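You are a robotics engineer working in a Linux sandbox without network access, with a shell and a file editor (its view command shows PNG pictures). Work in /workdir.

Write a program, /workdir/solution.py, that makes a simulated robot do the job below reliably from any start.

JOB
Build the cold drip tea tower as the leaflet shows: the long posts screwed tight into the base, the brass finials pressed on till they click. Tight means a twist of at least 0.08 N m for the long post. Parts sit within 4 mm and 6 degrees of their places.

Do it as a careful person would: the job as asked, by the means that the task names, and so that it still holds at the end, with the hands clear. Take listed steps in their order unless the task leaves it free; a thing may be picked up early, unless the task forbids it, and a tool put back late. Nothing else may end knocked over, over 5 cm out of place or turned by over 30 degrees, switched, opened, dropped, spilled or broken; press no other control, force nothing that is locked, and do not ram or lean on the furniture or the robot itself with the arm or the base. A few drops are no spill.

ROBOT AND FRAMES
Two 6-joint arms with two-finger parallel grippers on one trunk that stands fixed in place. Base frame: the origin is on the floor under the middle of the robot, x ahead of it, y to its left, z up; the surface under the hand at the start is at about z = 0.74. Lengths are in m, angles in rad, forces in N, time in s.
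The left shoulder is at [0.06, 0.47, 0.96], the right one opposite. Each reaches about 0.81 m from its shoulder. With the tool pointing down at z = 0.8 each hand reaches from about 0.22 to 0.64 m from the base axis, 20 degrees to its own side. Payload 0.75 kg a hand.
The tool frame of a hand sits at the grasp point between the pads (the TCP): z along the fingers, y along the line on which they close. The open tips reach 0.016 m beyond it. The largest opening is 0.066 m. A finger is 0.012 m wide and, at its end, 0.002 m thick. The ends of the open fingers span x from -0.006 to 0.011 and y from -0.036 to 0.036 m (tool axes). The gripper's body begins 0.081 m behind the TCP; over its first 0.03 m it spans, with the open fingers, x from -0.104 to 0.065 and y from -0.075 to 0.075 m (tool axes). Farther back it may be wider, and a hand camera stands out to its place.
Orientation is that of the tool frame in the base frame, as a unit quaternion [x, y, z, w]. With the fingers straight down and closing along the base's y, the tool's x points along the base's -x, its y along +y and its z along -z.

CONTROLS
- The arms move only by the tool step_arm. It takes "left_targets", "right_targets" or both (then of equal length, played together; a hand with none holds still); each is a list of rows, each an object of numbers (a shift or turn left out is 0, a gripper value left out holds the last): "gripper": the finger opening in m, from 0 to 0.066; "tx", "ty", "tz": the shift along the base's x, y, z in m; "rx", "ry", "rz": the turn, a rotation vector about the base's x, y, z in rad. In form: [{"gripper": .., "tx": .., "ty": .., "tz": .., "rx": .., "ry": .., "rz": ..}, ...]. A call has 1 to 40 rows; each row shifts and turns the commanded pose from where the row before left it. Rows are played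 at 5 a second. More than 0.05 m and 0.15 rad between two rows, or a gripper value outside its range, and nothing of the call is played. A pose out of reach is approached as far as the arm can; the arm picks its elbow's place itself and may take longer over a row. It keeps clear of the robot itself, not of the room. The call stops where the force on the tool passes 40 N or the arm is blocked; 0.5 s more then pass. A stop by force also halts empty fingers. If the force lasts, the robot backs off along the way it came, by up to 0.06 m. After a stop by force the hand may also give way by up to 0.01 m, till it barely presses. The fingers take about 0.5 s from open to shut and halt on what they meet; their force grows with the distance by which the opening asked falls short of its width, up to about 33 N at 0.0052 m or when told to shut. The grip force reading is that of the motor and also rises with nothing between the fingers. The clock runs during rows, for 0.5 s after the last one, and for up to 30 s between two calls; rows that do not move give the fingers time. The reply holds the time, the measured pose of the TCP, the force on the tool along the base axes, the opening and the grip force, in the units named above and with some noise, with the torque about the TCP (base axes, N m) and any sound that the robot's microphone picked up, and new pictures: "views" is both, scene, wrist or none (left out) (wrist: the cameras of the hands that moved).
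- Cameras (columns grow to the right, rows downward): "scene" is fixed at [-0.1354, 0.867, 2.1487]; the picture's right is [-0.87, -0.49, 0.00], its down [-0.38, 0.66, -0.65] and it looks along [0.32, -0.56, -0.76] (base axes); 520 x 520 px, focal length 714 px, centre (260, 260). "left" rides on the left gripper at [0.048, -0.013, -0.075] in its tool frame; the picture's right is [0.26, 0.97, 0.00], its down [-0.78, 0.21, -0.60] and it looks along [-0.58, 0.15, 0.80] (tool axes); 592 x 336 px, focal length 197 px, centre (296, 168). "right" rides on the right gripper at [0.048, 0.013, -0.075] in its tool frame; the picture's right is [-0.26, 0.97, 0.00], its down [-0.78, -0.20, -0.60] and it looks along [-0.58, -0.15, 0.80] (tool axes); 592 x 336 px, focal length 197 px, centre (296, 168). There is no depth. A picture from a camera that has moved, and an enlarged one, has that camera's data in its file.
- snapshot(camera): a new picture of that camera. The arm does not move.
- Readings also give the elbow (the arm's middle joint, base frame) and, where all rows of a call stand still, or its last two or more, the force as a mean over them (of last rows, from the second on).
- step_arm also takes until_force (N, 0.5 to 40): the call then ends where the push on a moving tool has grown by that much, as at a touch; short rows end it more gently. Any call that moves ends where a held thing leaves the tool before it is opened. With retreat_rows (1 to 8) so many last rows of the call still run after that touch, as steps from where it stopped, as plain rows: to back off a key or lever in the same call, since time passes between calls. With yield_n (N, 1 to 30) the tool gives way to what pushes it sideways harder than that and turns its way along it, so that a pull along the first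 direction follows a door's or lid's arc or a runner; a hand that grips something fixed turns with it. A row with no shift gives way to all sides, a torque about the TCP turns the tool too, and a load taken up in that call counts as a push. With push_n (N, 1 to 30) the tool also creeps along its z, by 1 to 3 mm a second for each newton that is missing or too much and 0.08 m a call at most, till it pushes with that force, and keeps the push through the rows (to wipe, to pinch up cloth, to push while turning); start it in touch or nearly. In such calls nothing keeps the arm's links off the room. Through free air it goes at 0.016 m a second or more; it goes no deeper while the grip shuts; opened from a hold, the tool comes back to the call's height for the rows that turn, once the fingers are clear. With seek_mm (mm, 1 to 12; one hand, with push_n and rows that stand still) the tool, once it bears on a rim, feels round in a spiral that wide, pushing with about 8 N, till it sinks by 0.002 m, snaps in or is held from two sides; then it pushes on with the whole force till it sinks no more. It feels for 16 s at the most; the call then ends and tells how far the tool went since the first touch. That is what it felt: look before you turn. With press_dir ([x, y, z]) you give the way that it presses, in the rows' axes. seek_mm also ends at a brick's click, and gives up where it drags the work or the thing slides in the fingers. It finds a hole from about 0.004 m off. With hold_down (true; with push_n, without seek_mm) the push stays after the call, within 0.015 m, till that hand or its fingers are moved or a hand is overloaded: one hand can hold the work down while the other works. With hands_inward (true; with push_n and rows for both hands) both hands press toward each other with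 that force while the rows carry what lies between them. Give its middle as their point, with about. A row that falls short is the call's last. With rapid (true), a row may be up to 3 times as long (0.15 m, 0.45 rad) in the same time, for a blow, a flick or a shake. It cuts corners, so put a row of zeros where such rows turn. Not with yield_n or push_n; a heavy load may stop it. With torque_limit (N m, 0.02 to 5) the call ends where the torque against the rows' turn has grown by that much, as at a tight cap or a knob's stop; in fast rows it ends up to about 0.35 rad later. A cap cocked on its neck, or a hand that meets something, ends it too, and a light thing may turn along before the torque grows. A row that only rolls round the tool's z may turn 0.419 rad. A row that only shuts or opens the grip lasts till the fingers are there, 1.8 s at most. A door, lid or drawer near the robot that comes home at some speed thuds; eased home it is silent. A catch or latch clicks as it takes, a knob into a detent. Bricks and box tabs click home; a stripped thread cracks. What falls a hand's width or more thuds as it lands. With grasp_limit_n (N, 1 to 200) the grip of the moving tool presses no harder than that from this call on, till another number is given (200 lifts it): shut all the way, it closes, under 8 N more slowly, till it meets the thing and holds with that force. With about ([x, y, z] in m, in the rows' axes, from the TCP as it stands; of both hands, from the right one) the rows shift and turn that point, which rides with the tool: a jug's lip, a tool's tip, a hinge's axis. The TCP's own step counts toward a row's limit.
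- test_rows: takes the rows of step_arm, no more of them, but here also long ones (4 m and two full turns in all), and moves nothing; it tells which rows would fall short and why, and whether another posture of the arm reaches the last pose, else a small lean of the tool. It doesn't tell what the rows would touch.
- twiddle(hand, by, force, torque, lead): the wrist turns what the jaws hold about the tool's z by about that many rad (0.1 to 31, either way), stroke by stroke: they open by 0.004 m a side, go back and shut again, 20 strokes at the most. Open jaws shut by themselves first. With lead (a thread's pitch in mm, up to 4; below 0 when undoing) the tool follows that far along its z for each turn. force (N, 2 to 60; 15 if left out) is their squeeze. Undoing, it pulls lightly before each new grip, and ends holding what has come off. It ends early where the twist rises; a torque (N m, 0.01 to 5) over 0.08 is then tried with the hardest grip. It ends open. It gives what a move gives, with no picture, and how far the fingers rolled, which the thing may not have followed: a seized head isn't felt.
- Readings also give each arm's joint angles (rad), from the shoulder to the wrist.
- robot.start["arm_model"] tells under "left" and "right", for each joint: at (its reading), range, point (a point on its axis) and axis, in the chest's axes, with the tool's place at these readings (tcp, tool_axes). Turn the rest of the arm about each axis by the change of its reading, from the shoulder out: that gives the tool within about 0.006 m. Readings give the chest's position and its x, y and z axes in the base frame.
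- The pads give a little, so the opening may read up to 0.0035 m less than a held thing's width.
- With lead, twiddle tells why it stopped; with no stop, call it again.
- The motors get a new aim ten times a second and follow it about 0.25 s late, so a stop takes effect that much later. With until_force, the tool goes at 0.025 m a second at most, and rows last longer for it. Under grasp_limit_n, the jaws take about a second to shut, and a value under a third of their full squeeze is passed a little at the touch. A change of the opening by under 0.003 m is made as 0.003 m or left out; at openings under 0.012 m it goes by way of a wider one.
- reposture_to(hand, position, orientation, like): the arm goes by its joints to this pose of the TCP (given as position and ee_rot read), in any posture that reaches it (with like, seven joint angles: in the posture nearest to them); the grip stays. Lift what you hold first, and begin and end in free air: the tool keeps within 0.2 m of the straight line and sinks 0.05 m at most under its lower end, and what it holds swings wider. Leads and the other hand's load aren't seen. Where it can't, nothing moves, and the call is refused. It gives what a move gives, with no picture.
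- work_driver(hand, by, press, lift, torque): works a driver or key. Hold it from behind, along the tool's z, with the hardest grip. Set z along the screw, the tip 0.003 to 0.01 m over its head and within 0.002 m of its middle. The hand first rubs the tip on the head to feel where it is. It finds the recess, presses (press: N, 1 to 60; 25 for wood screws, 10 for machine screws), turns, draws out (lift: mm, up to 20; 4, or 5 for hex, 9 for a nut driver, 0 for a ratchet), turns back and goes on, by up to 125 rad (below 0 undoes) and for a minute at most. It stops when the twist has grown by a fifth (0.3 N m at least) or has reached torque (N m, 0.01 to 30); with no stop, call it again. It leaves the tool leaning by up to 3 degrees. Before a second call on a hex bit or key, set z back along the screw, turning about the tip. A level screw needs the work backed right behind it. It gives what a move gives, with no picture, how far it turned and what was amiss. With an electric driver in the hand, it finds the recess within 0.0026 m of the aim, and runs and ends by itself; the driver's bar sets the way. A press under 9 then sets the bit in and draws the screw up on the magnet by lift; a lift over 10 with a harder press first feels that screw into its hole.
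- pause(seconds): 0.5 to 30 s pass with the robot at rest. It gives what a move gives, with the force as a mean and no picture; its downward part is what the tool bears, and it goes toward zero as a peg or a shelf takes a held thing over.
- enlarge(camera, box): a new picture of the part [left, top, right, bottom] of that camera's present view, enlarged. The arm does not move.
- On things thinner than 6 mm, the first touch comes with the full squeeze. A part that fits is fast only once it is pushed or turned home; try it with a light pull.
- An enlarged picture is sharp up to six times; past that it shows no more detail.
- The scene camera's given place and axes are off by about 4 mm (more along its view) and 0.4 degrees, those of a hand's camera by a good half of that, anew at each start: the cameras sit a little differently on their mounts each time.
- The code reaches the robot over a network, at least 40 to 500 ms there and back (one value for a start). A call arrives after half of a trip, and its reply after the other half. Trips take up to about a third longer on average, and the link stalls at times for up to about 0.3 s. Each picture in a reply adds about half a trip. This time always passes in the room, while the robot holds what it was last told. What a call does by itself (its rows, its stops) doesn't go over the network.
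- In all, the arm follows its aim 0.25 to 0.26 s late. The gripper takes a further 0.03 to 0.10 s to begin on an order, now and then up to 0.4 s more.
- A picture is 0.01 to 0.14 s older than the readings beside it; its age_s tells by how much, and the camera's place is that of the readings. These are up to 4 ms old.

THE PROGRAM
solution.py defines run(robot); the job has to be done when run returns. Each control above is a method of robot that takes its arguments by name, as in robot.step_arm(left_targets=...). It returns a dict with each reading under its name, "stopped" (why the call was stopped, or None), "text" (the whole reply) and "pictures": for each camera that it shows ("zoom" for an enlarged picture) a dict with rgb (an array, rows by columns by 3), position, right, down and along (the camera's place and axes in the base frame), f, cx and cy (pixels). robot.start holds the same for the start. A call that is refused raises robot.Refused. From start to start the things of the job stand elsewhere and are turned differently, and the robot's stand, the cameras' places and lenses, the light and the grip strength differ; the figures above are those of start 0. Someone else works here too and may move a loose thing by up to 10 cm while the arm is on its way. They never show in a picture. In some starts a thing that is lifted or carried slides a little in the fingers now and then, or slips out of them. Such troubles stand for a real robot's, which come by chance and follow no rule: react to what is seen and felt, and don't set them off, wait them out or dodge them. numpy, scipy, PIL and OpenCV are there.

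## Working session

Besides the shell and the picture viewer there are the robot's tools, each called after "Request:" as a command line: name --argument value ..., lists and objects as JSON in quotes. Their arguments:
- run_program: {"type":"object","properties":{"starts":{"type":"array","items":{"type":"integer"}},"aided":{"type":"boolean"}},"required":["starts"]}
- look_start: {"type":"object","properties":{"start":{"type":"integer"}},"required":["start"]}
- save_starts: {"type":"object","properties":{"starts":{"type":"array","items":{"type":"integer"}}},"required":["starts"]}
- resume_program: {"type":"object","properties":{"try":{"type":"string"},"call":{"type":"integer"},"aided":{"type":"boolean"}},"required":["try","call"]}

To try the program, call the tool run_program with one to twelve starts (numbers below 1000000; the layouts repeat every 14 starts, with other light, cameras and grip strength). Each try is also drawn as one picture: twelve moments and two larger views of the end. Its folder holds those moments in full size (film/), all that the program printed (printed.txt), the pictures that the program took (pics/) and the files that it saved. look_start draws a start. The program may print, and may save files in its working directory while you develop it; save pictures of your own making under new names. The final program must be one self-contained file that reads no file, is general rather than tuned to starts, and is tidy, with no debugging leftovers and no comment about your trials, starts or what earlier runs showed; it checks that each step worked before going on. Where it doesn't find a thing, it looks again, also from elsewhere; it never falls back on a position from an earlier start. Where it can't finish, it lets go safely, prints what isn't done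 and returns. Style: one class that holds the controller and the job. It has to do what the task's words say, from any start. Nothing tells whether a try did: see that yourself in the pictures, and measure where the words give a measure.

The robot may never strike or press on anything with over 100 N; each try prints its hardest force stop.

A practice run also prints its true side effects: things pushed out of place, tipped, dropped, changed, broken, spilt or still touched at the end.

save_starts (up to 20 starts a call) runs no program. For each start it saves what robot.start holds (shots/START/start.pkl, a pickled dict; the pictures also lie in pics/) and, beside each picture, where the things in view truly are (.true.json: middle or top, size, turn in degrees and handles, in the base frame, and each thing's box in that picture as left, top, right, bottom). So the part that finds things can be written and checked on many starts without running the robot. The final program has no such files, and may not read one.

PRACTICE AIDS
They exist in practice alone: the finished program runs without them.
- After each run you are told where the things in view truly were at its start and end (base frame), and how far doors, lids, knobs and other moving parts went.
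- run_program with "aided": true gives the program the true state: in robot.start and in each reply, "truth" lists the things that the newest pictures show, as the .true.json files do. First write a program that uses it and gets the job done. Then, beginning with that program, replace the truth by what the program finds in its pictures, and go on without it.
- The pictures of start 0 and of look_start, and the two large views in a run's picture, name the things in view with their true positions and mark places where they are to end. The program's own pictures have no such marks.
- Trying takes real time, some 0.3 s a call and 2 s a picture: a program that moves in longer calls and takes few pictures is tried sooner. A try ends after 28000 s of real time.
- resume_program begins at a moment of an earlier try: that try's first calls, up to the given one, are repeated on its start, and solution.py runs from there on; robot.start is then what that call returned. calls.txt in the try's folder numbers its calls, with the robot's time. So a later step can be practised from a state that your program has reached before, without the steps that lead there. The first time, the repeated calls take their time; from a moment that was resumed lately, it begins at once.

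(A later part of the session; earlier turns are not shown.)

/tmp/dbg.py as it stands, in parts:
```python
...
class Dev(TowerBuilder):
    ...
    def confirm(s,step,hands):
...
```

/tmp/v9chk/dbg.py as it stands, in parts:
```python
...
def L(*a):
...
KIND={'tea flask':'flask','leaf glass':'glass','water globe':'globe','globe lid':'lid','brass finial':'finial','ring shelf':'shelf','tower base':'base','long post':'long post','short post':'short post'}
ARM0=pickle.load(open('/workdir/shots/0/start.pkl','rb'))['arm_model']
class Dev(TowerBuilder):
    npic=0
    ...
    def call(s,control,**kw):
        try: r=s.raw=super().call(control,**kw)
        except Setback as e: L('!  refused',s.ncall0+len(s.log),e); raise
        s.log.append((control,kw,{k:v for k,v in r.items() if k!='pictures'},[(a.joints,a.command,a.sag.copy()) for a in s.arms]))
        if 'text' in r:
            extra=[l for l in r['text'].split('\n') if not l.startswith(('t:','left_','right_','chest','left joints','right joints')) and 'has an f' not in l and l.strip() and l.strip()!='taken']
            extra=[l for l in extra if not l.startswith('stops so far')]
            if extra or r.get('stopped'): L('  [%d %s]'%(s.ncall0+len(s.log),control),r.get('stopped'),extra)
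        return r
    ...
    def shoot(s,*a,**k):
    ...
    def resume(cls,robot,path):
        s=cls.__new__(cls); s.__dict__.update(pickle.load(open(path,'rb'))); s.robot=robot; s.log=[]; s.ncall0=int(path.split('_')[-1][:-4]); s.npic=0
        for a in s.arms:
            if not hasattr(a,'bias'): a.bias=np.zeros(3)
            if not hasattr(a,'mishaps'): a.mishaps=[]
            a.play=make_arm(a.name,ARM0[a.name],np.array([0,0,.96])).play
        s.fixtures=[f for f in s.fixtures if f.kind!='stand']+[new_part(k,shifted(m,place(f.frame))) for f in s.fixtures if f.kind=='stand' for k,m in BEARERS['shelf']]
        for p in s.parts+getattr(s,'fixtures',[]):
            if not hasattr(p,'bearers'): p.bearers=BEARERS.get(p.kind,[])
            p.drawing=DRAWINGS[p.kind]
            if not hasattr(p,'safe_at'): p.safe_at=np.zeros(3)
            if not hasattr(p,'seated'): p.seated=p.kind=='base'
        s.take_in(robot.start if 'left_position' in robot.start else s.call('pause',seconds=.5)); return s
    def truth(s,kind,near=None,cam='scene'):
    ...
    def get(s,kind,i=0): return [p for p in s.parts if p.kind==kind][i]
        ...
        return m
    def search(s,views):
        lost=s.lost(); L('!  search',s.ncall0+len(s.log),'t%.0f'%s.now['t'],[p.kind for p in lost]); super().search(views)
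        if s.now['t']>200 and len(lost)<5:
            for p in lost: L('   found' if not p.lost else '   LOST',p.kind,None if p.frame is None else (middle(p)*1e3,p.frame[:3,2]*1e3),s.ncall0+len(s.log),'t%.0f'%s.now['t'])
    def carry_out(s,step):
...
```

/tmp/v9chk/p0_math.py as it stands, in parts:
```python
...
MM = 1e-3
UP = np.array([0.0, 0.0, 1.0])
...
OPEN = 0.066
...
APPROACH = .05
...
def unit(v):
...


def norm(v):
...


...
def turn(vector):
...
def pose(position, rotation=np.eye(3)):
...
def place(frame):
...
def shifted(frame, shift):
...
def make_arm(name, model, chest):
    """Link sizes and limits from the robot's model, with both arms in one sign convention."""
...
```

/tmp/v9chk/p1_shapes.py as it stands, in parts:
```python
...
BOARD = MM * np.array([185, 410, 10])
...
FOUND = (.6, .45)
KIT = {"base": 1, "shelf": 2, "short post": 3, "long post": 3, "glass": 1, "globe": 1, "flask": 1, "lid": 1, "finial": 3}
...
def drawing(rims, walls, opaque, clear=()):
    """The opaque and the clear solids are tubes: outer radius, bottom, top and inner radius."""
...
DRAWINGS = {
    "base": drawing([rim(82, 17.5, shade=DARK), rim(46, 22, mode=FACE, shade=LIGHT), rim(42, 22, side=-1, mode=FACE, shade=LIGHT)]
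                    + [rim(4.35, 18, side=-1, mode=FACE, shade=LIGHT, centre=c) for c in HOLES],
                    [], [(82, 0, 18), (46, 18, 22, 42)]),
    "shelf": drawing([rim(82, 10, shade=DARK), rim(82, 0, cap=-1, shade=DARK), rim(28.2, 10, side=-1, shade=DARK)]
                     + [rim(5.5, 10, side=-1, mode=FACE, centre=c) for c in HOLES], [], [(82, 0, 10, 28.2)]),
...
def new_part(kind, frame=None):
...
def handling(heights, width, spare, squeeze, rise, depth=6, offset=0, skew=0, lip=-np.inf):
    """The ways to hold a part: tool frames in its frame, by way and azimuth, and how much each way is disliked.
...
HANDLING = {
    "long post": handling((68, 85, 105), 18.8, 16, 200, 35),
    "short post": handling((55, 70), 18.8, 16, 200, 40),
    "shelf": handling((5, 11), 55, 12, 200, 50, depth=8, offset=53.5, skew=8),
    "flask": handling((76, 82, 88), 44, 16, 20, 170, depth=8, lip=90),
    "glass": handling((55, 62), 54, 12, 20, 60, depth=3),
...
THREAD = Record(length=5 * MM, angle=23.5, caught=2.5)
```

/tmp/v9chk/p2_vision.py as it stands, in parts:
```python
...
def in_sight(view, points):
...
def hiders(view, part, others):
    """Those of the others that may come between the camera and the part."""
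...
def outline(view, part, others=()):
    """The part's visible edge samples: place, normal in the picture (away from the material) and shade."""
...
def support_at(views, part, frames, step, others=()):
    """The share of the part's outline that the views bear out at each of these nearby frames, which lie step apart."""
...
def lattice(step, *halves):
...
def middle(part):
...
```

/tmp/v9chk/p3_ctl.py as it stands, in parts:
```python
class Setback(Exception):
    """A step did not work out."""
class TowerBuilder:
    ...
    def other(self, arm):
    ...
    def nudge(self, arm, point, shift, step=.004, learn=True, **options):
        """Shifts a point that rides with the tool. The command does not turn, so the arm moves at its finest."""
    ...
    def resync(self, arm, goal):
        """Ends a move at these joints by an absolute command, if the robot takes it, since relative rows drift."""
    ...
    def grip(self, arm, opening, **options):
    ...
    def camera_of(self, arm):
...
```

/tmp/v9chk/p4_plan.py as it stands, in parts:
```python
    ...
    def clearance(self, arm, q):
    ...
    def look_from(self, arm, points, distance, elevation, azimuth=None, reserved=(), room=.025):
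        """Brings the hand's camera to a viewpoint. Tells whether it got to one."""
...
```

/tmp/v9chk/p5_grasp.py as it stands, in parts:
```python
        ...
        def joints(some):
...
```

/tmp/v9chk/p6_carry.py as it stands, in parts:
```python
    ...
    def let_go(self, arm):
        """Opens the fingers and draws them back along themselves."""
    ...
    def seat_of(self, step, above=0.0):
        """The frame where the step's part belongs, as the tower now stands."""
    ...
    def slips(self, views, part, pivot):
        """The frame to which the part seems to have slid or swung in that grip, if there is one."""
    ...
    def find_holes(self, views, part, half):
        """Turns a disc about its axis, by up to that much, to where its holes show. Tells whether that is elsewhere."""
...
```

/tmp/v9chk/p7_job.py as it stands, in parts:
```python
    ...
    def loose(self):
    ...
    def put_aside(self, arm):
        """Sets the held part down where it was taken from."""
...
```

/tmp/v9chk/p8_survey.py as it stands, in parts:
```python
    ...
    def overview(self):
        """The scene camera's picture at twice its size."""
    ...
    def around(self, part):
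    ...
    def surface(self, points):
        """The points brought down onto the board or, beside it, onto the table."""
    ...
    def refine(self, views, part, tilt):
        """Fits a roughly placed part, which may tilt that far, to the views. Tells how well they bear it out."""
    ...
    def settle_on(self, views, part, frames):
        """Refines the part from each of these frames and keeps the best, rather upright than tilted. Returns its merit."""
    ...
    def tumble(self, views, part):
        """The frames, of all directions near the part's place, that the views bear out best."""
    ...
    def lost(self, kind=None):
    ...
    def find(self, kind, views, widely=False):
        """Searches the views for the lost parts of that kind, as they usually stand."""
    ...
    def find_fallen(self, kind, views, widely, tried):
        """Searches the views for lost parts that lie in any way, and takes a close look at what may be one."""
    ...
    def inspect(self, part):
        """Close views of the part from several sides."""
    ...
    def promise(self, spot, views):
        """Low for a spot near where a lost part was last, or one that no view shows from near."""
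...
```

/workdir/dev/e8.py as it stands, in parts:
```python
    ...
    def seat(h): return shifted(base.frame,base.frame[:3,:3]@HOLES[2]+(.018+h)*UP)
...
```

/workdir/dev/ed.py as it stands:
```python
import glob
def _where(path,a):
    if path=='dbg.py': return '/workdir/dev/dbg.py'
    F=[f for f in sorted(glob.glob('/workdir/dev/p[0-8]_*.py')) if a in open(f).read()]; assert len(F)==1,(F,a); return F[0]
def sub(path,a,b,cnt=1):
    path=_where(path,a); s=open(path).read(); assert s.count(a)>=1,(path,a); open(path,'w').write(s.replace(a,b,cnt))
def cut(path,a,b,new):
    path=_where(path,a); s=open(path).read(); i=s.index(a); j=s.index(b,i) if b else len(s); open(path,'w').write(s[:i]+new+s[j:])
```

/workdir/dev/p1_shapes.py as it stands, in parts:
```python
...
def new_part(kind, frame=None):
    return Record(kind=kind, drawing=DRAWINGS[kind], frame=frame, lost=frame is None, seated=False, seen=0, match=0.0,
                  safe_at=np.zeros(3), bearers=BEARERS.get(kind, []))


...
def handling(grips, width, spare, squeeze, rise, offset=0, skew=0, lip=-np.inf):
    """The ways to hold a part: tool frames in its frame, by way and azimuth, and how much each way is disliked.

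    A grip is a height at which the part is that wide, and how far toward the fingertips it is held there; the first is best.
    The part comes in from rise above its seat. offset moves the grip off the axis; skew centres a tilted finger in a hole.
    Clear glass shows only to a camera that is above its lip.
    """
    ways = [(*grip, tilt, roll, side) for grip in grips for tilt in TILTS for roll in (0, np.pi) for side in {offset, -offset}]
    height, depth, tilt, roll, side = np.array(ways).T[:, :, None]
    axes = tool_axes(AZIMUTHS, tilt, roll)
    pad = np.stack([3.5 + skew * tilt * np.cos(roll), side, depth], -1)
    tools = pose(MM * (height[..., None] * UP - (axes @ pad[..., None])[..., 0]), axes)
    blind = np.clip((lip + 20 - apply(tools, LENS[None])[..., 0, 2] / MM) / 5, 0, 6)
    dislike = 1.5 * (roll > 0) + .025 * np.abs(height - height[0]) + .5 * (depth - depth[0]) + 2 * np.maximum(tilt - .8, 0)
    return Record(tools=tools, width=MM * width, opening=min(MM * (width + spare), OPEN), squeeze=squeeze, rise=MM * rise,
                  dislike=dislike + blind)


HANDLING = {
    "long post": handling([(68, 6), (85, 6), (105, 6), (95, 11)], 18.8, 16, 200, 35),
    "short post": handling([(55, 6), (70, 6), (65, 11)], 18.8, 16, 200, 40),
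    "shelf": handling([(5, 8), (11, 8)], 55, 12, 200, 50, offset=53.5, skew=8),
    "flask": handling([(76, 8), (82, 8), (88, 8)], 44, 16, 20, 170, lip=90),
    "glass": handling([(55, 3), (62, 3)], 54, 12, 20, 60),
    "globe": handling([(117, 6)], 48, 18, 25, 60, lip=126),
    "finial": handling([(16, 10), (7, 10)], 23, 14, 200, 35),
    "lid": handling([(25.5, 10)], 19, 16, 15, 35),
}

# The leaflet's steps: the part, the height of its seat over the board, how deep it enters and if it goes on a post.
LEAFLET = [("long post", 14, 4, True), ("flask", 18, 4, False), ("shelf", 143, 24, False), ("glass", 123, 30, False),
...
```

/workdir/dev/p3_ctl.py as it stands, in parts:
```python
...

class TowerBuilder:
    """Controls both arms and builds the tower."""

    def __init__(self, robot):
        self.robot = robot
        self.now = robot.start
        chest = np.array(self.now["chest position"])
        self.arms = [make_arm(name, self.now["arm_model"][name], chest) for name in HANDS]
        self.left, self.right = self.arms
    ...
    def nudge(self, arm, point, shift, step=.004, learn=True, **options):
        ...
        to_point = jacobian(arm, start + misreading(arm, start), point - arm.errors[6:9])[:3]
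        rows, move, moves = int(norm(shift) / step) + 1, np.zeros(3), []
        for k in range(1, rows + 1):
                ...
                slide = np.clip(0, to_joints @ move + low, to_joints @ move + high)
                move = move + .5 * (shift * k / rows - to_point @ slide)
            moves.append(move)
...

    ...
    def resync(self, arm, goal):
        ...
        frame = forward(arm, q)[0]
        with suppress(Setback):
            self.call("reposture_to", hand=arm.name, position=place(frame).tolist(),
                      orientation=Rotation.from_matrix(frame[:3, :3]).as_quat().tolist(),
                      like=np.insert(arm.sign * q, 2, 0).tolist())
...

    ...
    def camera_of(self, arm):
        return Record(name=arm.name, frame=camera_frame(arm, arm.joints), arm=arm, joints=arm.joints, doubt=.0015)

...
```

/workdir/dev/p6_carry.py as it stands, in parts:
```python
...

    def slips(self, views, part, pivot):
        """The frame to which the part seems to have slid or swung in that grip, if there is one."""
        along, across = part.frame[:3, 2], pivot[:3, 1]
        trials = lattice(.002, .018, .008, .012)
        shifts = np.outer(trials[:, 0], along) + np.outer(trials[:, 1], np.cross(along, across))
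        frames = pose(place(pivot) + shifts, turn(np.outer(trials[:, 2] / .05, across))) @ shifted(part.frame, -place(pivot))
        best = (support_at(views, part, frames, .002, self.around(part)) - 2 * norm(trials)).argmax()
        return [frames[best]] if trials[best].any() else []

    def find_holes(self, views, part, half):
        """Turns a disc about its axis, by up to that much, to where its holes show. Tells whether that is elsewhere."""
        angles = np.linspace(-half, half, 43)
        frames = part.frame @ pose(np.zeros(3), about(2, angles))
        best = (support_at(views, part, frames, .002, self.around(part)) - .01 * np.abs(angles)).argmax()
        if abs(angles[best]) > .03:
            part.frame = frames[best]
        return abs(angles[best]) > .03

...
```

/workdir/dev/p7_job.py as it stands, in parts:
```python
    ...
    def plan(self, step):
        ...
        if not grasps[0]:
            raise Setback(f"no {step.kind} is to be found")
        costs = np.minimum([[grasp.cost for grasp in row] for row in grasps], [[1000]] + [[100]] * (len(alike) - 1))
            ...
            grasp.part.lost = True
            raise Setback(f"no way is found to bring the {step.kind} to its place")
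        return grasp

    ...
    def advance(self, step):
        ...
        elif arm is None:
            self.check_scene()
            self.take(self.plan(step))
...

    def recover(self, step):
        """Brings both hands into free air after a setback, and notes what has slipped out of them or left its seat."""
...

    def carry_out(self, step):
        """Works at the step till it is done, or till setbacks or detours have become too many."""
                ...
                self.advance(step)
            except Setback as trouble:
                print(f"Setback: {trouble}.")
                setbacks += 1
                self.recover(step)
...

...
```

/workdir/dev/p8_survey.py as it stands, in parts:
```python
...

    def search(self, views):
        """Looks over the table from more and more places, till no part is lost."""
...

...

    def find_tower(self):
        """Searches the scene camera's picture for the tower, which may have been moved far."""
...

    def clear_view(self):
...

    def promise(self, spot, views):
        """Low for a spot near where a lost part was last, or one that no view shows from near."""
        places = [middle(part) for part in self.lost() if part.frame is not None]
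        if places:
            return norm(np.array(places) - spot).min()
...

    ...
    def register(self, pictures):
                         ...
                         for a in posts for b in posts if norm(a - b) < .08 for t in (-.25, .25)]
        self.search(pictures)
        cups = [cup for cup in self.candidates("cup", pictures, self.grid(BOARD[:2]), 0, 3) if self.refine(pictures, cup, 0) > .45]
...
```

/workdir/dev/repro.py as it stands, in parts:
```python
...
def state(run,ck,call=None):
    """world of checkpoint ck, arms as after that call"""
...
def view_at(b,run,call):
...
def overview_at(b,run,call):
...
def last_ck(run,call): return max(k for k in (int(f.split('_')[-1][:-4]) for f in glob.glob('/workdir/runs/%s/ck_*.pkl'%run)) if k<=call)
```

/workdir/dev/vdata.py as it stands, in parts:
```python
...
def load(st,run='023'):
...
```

```bash
cd /workdir; cat > dev/t_r8.py <<'E'
exec(open('/workdir/dev/repro.py').read())
run,c0,c1,kind=sys.argv[1],int(sys.argv[2]),int(sys.argv[3]),sys.argv[4]; true=np.array(eval(sys.argv[5]))
b=state(run,last_ck(run,c0),c0); part=min([p for p in b.loose() if p.kind==kind],key=lambda p:norm(middle(p)-true)); part.lost=True
print('last',middle(part)*1e3,'bias',[a.bias*1e3 for a in b.arms])
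m=pickle.load(open('/workdir/looks/%s/files.pkl'%run,'rb'))
ks=[k for k in sorted(m) if c0-5<k<=c1]
views=[overview_at(b,run,ks[0])]
for k in ks[4:]:
    v=view_at(b,run,k); box=b.C[k-1][1].get('box')
    p=new_part(kind,pose(true-DRAWINGS[kind].height/2*UP)); d=norm(place(v.camera.frame)-true)
    t=b.refine([v],p,0) if in_sight(v,true) else -1
    out=''
    if not box:
        views.append(v)
        for doubt in (.0015,.003,.005):
            for w in views[1:]: w.camera.doubt=doubt
            q=new_part(kind,pose(true-DRAWINGS[kind].height/2*UP)); out+=' %.2f'%b.settle_on(views,q,[q.frame])
    print(k,v.camera.name,'zoom' if box else 'whole','dist %.2f elev %.2f trust %.2f seen %d'%(d,np.arcsin(unit(place(v.camera.frame)-true)[2]),t,p.seen),(middle(p)-true)*1e3,out)
E
python3 dev/t_r8.py 032_start77 1299 1360 lid "[.612,.099,.7655]"; python3 dev/t_r8.py 032_start72 964 1020 shelf "[.396,.213,.767]"
```

```text
last [624.3  84.9 767.2] bias [array([-1.2, -0.7,  1.1]), array([-1.2, -0.5, -0.7])]
1302 left whole dist 0.24 elev 1.05 trust 0.65 seen 61 [-0.9  2.5  0. ]  0.65 0.65 0.65
1305 right whole dist 0.32 elev 0.69 trust 0.69 seen 60 [-1.   5.5 -0. ]  0.73 0.76 0.75
1306 scene zoom dist 1.28 elev 1.22 trust 0.00 seen 0 [0. 0. 0.] 
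1307 left zoom dist 0.24 elev 1.05 trust 0.59 seen 60 [-1.7  2.2  0. ] 
1310 left zoom dist 0.20 elev 0.56 trust 0.33 seen 78 [-4.5  8.9  0. ] 
1311 left zoom dist 0.20 elev 0.56 trust 0.38 seen 78 [-4.5  8.4  0. ] 
1312 scene zoom dist 1.28 elev 1.22 trust -1.00 seen 0 [0. 0. 0.] 
1315 left zoom dist 0.26 elev 0.91 trust -1.00 seen 0 [0. 0. 0.] 
1318 left zoom dist 0.31 elev 0.34 trust -1.00 seen 0 [0. 0. 0.] 
1322 left zoom dist 0.29 elev 0.43 trust -1.00 seen 0 [0. 0. 0.] 
1323 scene zoom dist 1.28 elev 1.22 trust -1.00 seen 0 [0. 0. 0.] 
1326 left zoom dist 0.23 elev 1.26 trust -1.00 seen 0 [0. 0. 0.] 
1327 left zoom dist 0.23 elev 1.26 trust -1.00 seen 0 [0. 0. 0.] 
1330 left zoom dist 0.23 elev 0.51 trust -1.00 seen 0 [0. 0. 0.] 
1333 left whole dist 0.28 elev 0.85 trust 0.64 seen 68 [-0.6  3.   0. ]  0.77 0.78 0.77
1334 right whole dist 0.32 elev 0.69 trust 0.70 seen 60 [-1.1  5.3  0. ]  0.81 0.81 0.80
1335 scene zoom dist 1.28 elev 1.22 trust -1.00 seen 0 [0. 0. 0.] 
1338 right zoom dist 0.28 elev 1.02 trust -1.00 seen 0 [0. 0. 0.] 
1339 right zoom dist 0.28 elev 1.02 trust -1.00 seen 0 [0. 0. 0.] 
1342 right zoom dist 0.20 elev 0.77 trust -1.00 seen 0 [0. 0. 0.] 
1343 scene zoom dist 1.28 elev 1.22 trust -1.00 seen 0 [0. 0. 0.] 
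1346 left zoom dist 0.25 elev 1.17 trust -1.00 seen 0 [0. 0. 0.] 
1347 left zoom dist 0.25 elev 1.17 trust -1.00 seen 0 [0. 0. 0.] 
1348 left zoom dist 0.25 elev 1.17 trust -1.00 seen 0 [0. 0. 0.] 
1349 scene zoom dist 1.28 elev 1.22 trust -1.00 seen 0 [0. 0. 0.] 
1352 right zoom dist 0.30 elev 0.72 trust -1.00 seen 0 [0. 0. 0.] 
1355 right zoom dist 0.30 elev 0.36 trust -1.00 seen 0 [0. 0. 0.] 
1358 right zoom dist 0.36 elev 0.28 trust 0.22 seen 16 [-1.5  2.7  0. ] 
last [389.8 215.3 766.5] bias [array([-0.2, -0.1,  1.3]), array([ 0.2,  0.4, -0.3])]
967 left whole dist 0.27 elev 1.12 trust 0.84 seen 138 [-1.1  0.3 -0.1]  0.85 0.85 0.85
968 scene zoom dist 0.82 elev 0.86 trust -1.00 seen 0 [0. 0. 0.] 
969 left zoom dist 0.27 elev 1.12 trust 0.84 seen 146 [-2.4 -0.1 -0.1] 
972 left zoom dist 0.20 elev 0.79 trust 0.84 seen 127 [ 0.6  1.3 -0. ] 
975 left zoom dist 0.21 elev 0.78 trust 0.69 seen 109 [ 1.3 -0.9  0.1] 
976 scene zoom dist 0.82 elev 0.86 trust 0.59 seen 43 [-0.3 -0.2 -0. ] 
979 left zoom dist 0.26 elev 1.33 trust 0.79 seen 125 [-0.  -0.3  0.3] 
982 left zoom dist 0.32 elev 0.76 trust 0.85 seen 130 [ 0.4  1.  -0.2] 
985 left zoom dist 0.24 elev 0.79 trust -1.00 seen 0 [0. 0. 0.] 
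986 scene zoom dist 0.82 elev 0.86 trust -1.00 seen 0 [0. 0. 0.] 
989 left zoom dist 0.35 elev 0.88 trust 0.73 seen 70 [ 0.8 -1.1  0. ] 
992 left zoom dist 0.38 elev 0.75 trust -1.00 seen 0 [0. 0. 0.] 
995 left zoom dist 0.23 elev 0.85 trust -1.00 seen 0 [0. 0. 0.] 
998 left whole dist 0.27 elev 1.18 trust 0.79 seen 132 [0.2 2.1 0. ]  0.86 0.87 0.87
999 scene zoom dist 0.82 elev 0.86 trust -1.00 seen 0 [0. 0. 0.] 
1002 left zoom dist 0.34 elev 0.87 trust -1.00 seen 0 [0. 0. 0.] 
1005 left zoom dist 0.37 elev 0.54 trust -1.00 seen 0 [0. 0. 0.] 
1008 left zoom dist 0.21 elev 1.07 trust -1.00 seen 0 [0. 0. 0.] 
1011 left whole dist 0.30 elev 0.98 trust 0.81 seen 121 [0.8 0.  0. ]  0.88 0.88 0.88
1014 left whole dist 0.31 elev 0.94 trust 0.86 seen 141 [ 0.1  1.8 -0. ]  0.90 0.90 0.90
1017 right whole dist 0.39 elev 0.71 trust -1.00 seen 0 [0. 0. 0.]  0.90 0.90 0.90
1020 left whole dist 0.26 elev 1.25 trust 0.62 seen 105 [ 0.8 -0.4  0. ]  0.87 0.87 0.87
```

```bash
cd /workdir/dev; cat > /tmp/fix1.py <<'E'
import sys; sys.path.insert(0,'/workdir/dev')
from ed import *
# 1 grips
sub('','''    A grip is a height at which the part is that wide, and how far toward the fingertips it is held there; the first is best.''',
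'''    A grip is a height at which the part is that wide, how far toward the fingertips it is held there, and a dislike.''')
sub('','height, depth, tilt, roll, side = np.array(ways).T[:, :, None]','height, depth, dislike, tilt, roll, side = np.array(ways).T[:, :, None]')
cut('','    dislike = 1.5 * (roll > 0)','HANDLING = {','''    return Record(tools=tools, width=MM * width, opening=min(MM * (width + spare), OPEN), squeeze=squeeze, rise=MM * rise,
                  dislike=dislike + blind + 1.5 * (roll > 0) + 2 * np.maximum(tilt - .8, 0))


''')
cut('','HANDLING = {','# The leaflet','''HANDLING = {
    "long post": handling([(68, 6, 0), (85, 6, .4), (105, 6, .9), (95, 11, 3)], 18.8, 16, 200, 35),
    "short post": handling([(55, 6, 0), (70, 6, .4), (65, 11, 3)], 18.8, 16, 200, 40),
    "shelf": handling([(1, 8, 0), (5, 8, .6), (9, 8, 4)], 55, 12, 200, 50, offset=53.5, skew=8),
    "flask": handling([(76, 8, 0), (82, 8, .15), (88, 8, .3)], 44, 16, 20, 170, lip=90),
    "glass": handling([(55, 3, 0), (62, 3, .2)], 54, 12, 20, 60),
    "globe": handling([(117, 6, 0)], 48, 18, 25, 60, lip=126),
    "finial": handling([(16, 10, 0), (7, 10, .2)], 23, 14, 200, 35),
    "lid": handling([(25.5, 10, 0)], 19, 16, 15, 35),
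}

''')
# 2,3 search
sub('','joints=arm.joints, doubt=.0015)','joints=arm.joints, doubt=.003)')
sub('','lost=frame is None, seated=False,','lost=frame is None, sought=False, seated=False,')
cut('','    def search(self, views):','    def find_tower(self):','''    def examine(self, part):
        """Makes sure from close by which way up a small part is."""
        close, before = self.inspect(part), part.frame
        if self.settle_on(close, part, [before] + self.tumble(close, part)) < FOUND[0] - .1:
            part.frame = before

    def search(self, views, kinds):
        """Looks over the table from more and more places, till no part of these kinds is lost."""
        missed = [part for part in self.lost() if part.kind in kinds and part.frame is not None]
        spots = [self.surface(middle(part)) for part in missed]
        spots += [self.board + [x, y, 0] for x in (-.1, .12) for y in (-.38, -.19, 0, .19, .38)]
        tried = {kind: [] for kind in kinds}
        for looks in range(len(spots) + 1):
            for kind in kinds:
                if len(views) > 1:
                    self.find(kind, views, looks > 3)
                if self.lost(kind) and (looks in (2, 6) or not spots):
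                    self.find_fallen(kind, views, looks > 3, tried[kind])
            if not spots or not any(map(self.lost, kinds)):
                break
            spot = spots.pop(int(np.argmin([self.promise(spot, views, missed) for spot in spots])))
            for arm in sorted(self.arms, key=lambda arm: norm(arm.shoulder - spot))[:1 + (abs(spot[1]) < .2)]:
                if not arm.held and self.look_from(arm, spot, .28, 1.15, None, [self.other(arm).joints], room=.05):
                    views.append(self.shoot(self.camera_of(arm)))
        for part in missed:
            if part.kind in ("finial", "lid") and not part.lost and not tried[part.kind]:
                self.examine(part)
        for part in self.parts:
            part.sought = part.lost
            if not part.lost:
                self.leaflet = max(self.leaflet, middle(part)[0] + part.drawing.radius + .01 - self.board[0])

    def check_scene(self, wanted):
        """Looks whether the loose parts are still in their places. Searches for those newly lost or of the wanted kind."""
        view = self.shoot(self.scene, self.board, BOARD[1] + .03)
        for part in self.loose():
            if len(outline(view, part, hiders(view, part, self.around(part))).points) > 30:
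                nearby = shifted(part.frame, lattice(.002, .002, .002, 0))
                part.lost = support_at([view], part, nearby, .002, self.around(part)).max() < .15
        lacking = not any(part.kind == wanted for part in self.loose())
        kinds = [kind for kind in KIT if any(not part.sought or kind == wanted and lacking for part in self.lost(kind))]
        if kinds:
            self.clear_view()
            self.search([self.overview()], kinds)

''')
cut('','    def promise(self, spot, views):','        if places:','''    def promise(self, spot, views, missed):
        """Low for a spot near where a missed part was last, or one that no view shows from near."""
        places = [middle(part) for part in missed if part.lost]
''')
sub('','self.search(pictures)','self.search(pictures, KIT)')
sub('','self.check_scene()','self.check_scene(step.kind)')
sub('','''class TowerBuilder:''','''class Impasse(Setback):
    """A step can't even be tried."""


# A fit that finds no solution ends in a ValueError.
TROUBLES = (Setback, ValueError)


class TowerBuilder:''')
sub('','raise Setback(f"no {step.kind} is to be found")','raise Impasse(f"no {step.kind} is to be found")')
sub('','raise Setback(f"no way is found to bring','raise Impasse(f"no way is found to bring')
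sub('','''            except Setback as trouble:
                print(f"Setback: {trouble}.")
                setbacks += 1''','''            except TROUBLES as trouble:
                print(f"Setback: {trouble}.")
                setbacks += 3 if isinstance(trouble, Impasse) else 1''')
# 4 slips over the tower
cut('','    def recover(self, step):','    def carry_out(self, step):','''    def note_slip(self, arm, step):
        """Counts a part that has left the fingers as lost or, if that was over its seat, as put there."""
        part, arm.held = arm.held, None
        if part.kind == step.kind and step.part is None and norm((place(part.frame) - place(self.seat_of(step)))[:2]) < .03:
            step.part, part.seated, step.done = part, True, step.kind not in ("long post", "finial")
        part.lost = not part.seated

    def recover(self, step):
        """Brings both hands into free air after a setback, and notes what has slipped out of them or left its seat."""
        for arm in self.arms:
            arm.mishaps.append(arm.joints)
            if arm.held and arm.width < HANDLING[arm.held.kind].width - .008:
                self.note_slip(arm, step)
            with suppress(*TROUBLES):
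                self.resync(arm, arm.joints)
                if arm.held and arm.held.seated:
                    self.let_go(arm)
                elif arm.held:
                    self.nudge(arm, place(arm.frame), .03 * UP, step=.007)
                elif self.clearance(arm, arm.joints[None])[0] < .02:
                    self.grip(arm, min(arm.width + .016, OPEN))
                    self.nudge(arm, place(arm.frame), -APPROACH * arm.frame[:3, 2], step=.008)
        with suppress(*TROUBLES):
            if not self.tower_shows:
                self.find_tower()
            if step.part is not None and step.turned < 2 * THREAD.caught:
                self.confirm(step)

''')
sub('','''            with suppress(Setback):
                if arm.held:
                    self.put_aside(arm)''','''            with suppress(*TROUBLES):
                if arm.held:
                    self.put_aside(arm)''')
sub('','''        except Setback as trouble:
            print(f"The tower is not begun''','''        except TROUBLES as trouble:
            print(f"The tower is not begun''')
cut('','    def slips(self, views, part, pivot):','    def find_holes(','''    def slips(self, views, part, pivot):
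        """The frames to which the part seems to have slid or swung in that grip, or at which it has lodged above its seat."""
        along, across = part.frame[:3, 2], pivot[:3, 1]
        trials = lattice(.002, .018, .008, .012)
        shifts = np.outer(trials[:, 0], along) + np.outer(trials[:, 1], np.cross(along, across))
        ways = [(trials, pose(place(pivot) + shifts, turn(np.outer(trials[:, 2] / .05, across))) @ shifted(part.frame, -place(pivot)))]
        if part.seated:
            shifts = lattice(.002, .012, .012, .012) + .012 * UP
            ways.append((shifts, shifted(part.frame, shifts)))
        found = []
        for trials, frames in ways:
            best = (support_at(views, part, frames, .002, self.around(part)) - 2 * norm(trials)).argmax()
            if norm(trials[best]) > .001:
                found.append(frames[best])
        return found

''')
# 5 nudge
sub('','move = move + .5 * (shift * k / rows - to_point @ slide)','move = np.clip(move + .5 * (shift * k / rows - to_point @ slide), -most, most)')
sub('','rows, move, moves = int(norm(shift) / step) + 1, np.zeros(3), []','rows, most, move, moves = int(norm(shift) / step) + 1, norm(shift) + .04, np.zeros(3), []')
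# dbg
sub('dbg.py',"ARM0=pickle.load(open('/workdir/shots/0/start.pkl','rb'))['arm_model']\n","")
sub('dbg.py',"            a.play=make_arm(a.name,ARM0[a.name],np.array([0,0,.96])).play\n","")
sub('dbg.py',"            if not hasattr(p,'seated'): p.seated=p.kind=='base'\n","            if not hasattr(p,'sought'): p.sought=False\n")
sub('dbg.py',"def search(s,views):","def search(s,views,kinds):")
sub('dbg.py',"super().search(views)","super().search(views,kinds)")
sub('dbg.py',"        except Setback as e:\n            L('!! SETBACK'","        except TROUBLES as e:\n            if isinstance(e,ValueError): L(traceback.format_exc()[-1500:])\n            L('!! SETBACK'")
E
python3 /tmp/fix1.py && bash mkp.sh e15.py && cat a16.py && cat t_grasp.py | head -30
```

```text
import re,glob,pickle
import numpy as np
rows=[]
for f in sorted(glob.glob('/workdir/runs/02[789]_start*/log.txt')+glob.glob('/workdir/runs/03[2-9]_start*/log.txt')):
    st=f.split('/')[-2]; L=open(f).read().split('\n')
    try: C=pickle.load(open(f[:-7]+'calls.pkl','rb'))
    except Exception: continue
    for i,l in enumerate(L):
        m=re.match(r'== plan shelf : shelf \[(.*?)\] (\w+) cost ([\d.]+) tilt ([\d.]+)',l)
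        if not m: continue
        blk=[]
        for x in L[i+1:]:
            if x.startswith(('== plan','CKPT')): break
            blk.append(x)
        n=int(re.match(r'\s+(\d+)',blk[0]).group(1)) if re.match(r'\s+(\d+)',blk[0]) else None
        if n is None: continue
        k=[j for j in range(n,min(n+14,len(C))) if C[j][1].get('grasp_limit_n')==200]
        if not k: continue
        r=C[k[0]][2]; a=m.group(2); fate='LEFT' if any('left the tool' in x for x in blk) else 'inj' if any('injected' in x for x in blk) else ''
        last=[x for x in blk[:3] if 'shelf' in x][-1]; e=[float(v) for v in re.search(r'\[(.*?)\]',last).group(1).split()]
        first=[float(v) for v in re.search(r'\[(.*?)\]',blk[3]).group(1).split()] if len(blk)>3 and re.match(r'\s+\d+ t\d+ shelf',blk[3]) else None
        rows.append((float(m.group(4)),st,a[0],round(r[a+'_position'][2]*1e3),round(r[a+'_width']*1e3,1),r[a+'_finger_force'],'dz %.1f'%e[2],first and (first[2],round(np.hypot(first[3],first[4]))),fate))
for r in sorted(rows,key=lambda r:r[0]): print(*r)
exec(open('/workdir/dev/offline.py').read())
import sys
for k in map(int,sys.argv[1:]):
    b=world(k); print('== start',k,place(b.base.frame)*1e3)
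    for step in b.steps:
        t=time.process_time()
        if not [p for p in b.parts if p.kind==step.kind and not p.seated]: print(step.kind,'none known'); continue
        out='%-10s'%step.kind; cost=0
        for _ in range(6):
            try: g=b.plan(step)
            except Setback as e: out+=' '+str(e); x=[p for p in b.loose() if p.kind==step.kind][0]; out+=' pick %.1f put %.1f'%(b.site(x,x.frame,LIFT).costs.min(),b.site(x,b.seat_of(step),HANDLING[x.kind].rise).costs.min()); cost=99; break
            x=g.part; cost=max(cost,g.cost); T=x.frame@g.tool; T2=g.goal@g.spin@g.tool
            out+=' %s %s c%.1f tilt %.2f>%.2f az %.0f>%.0f'%('' if x.kind==step.kind else x.kind,g.arm.name[0],g.cost,np.arccos(-T[2,2]),np.arccos(-T2[2,2]),*[np.degrees(np.arctan2(M[1,2],M[0,2])) for M in (T,T2)])+(' ROLL' if T[2,0]>0 else '')
            if g.final: break
            x.frame=g.goal; out+=' via %s'%(place(g.goal)[:2]*1e3)
        b.fixtures+=[new_part(k,shifted(m,b.surface(place(x.frame)))) for k,m in x.bearers]; x.bearers=[]
        x.frame=b.seat_of(step); x.seated=True; step.part=x
        if step.kind=='long post':
            w=b.choose_turning(x); out+=' | turn %s c%.1f sweep %.0f tilt %.2f h %.0f'%(w.arm.name[0],w.cost,np.degrees(w.sweep),np.arccos(-w.tool[2,2]),w.tool[2,3]*1e3)+' bear %s tilt %.2f'%((place(w.bearing)-place(x.frame))*1e3,np.arccos(-w.bearing[2,2]))
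        if cost>3.5 or len(sys.argv)==2 or step.kind=='long post': print(out,'cpu %.1f'%(time.process_time()-t))
```

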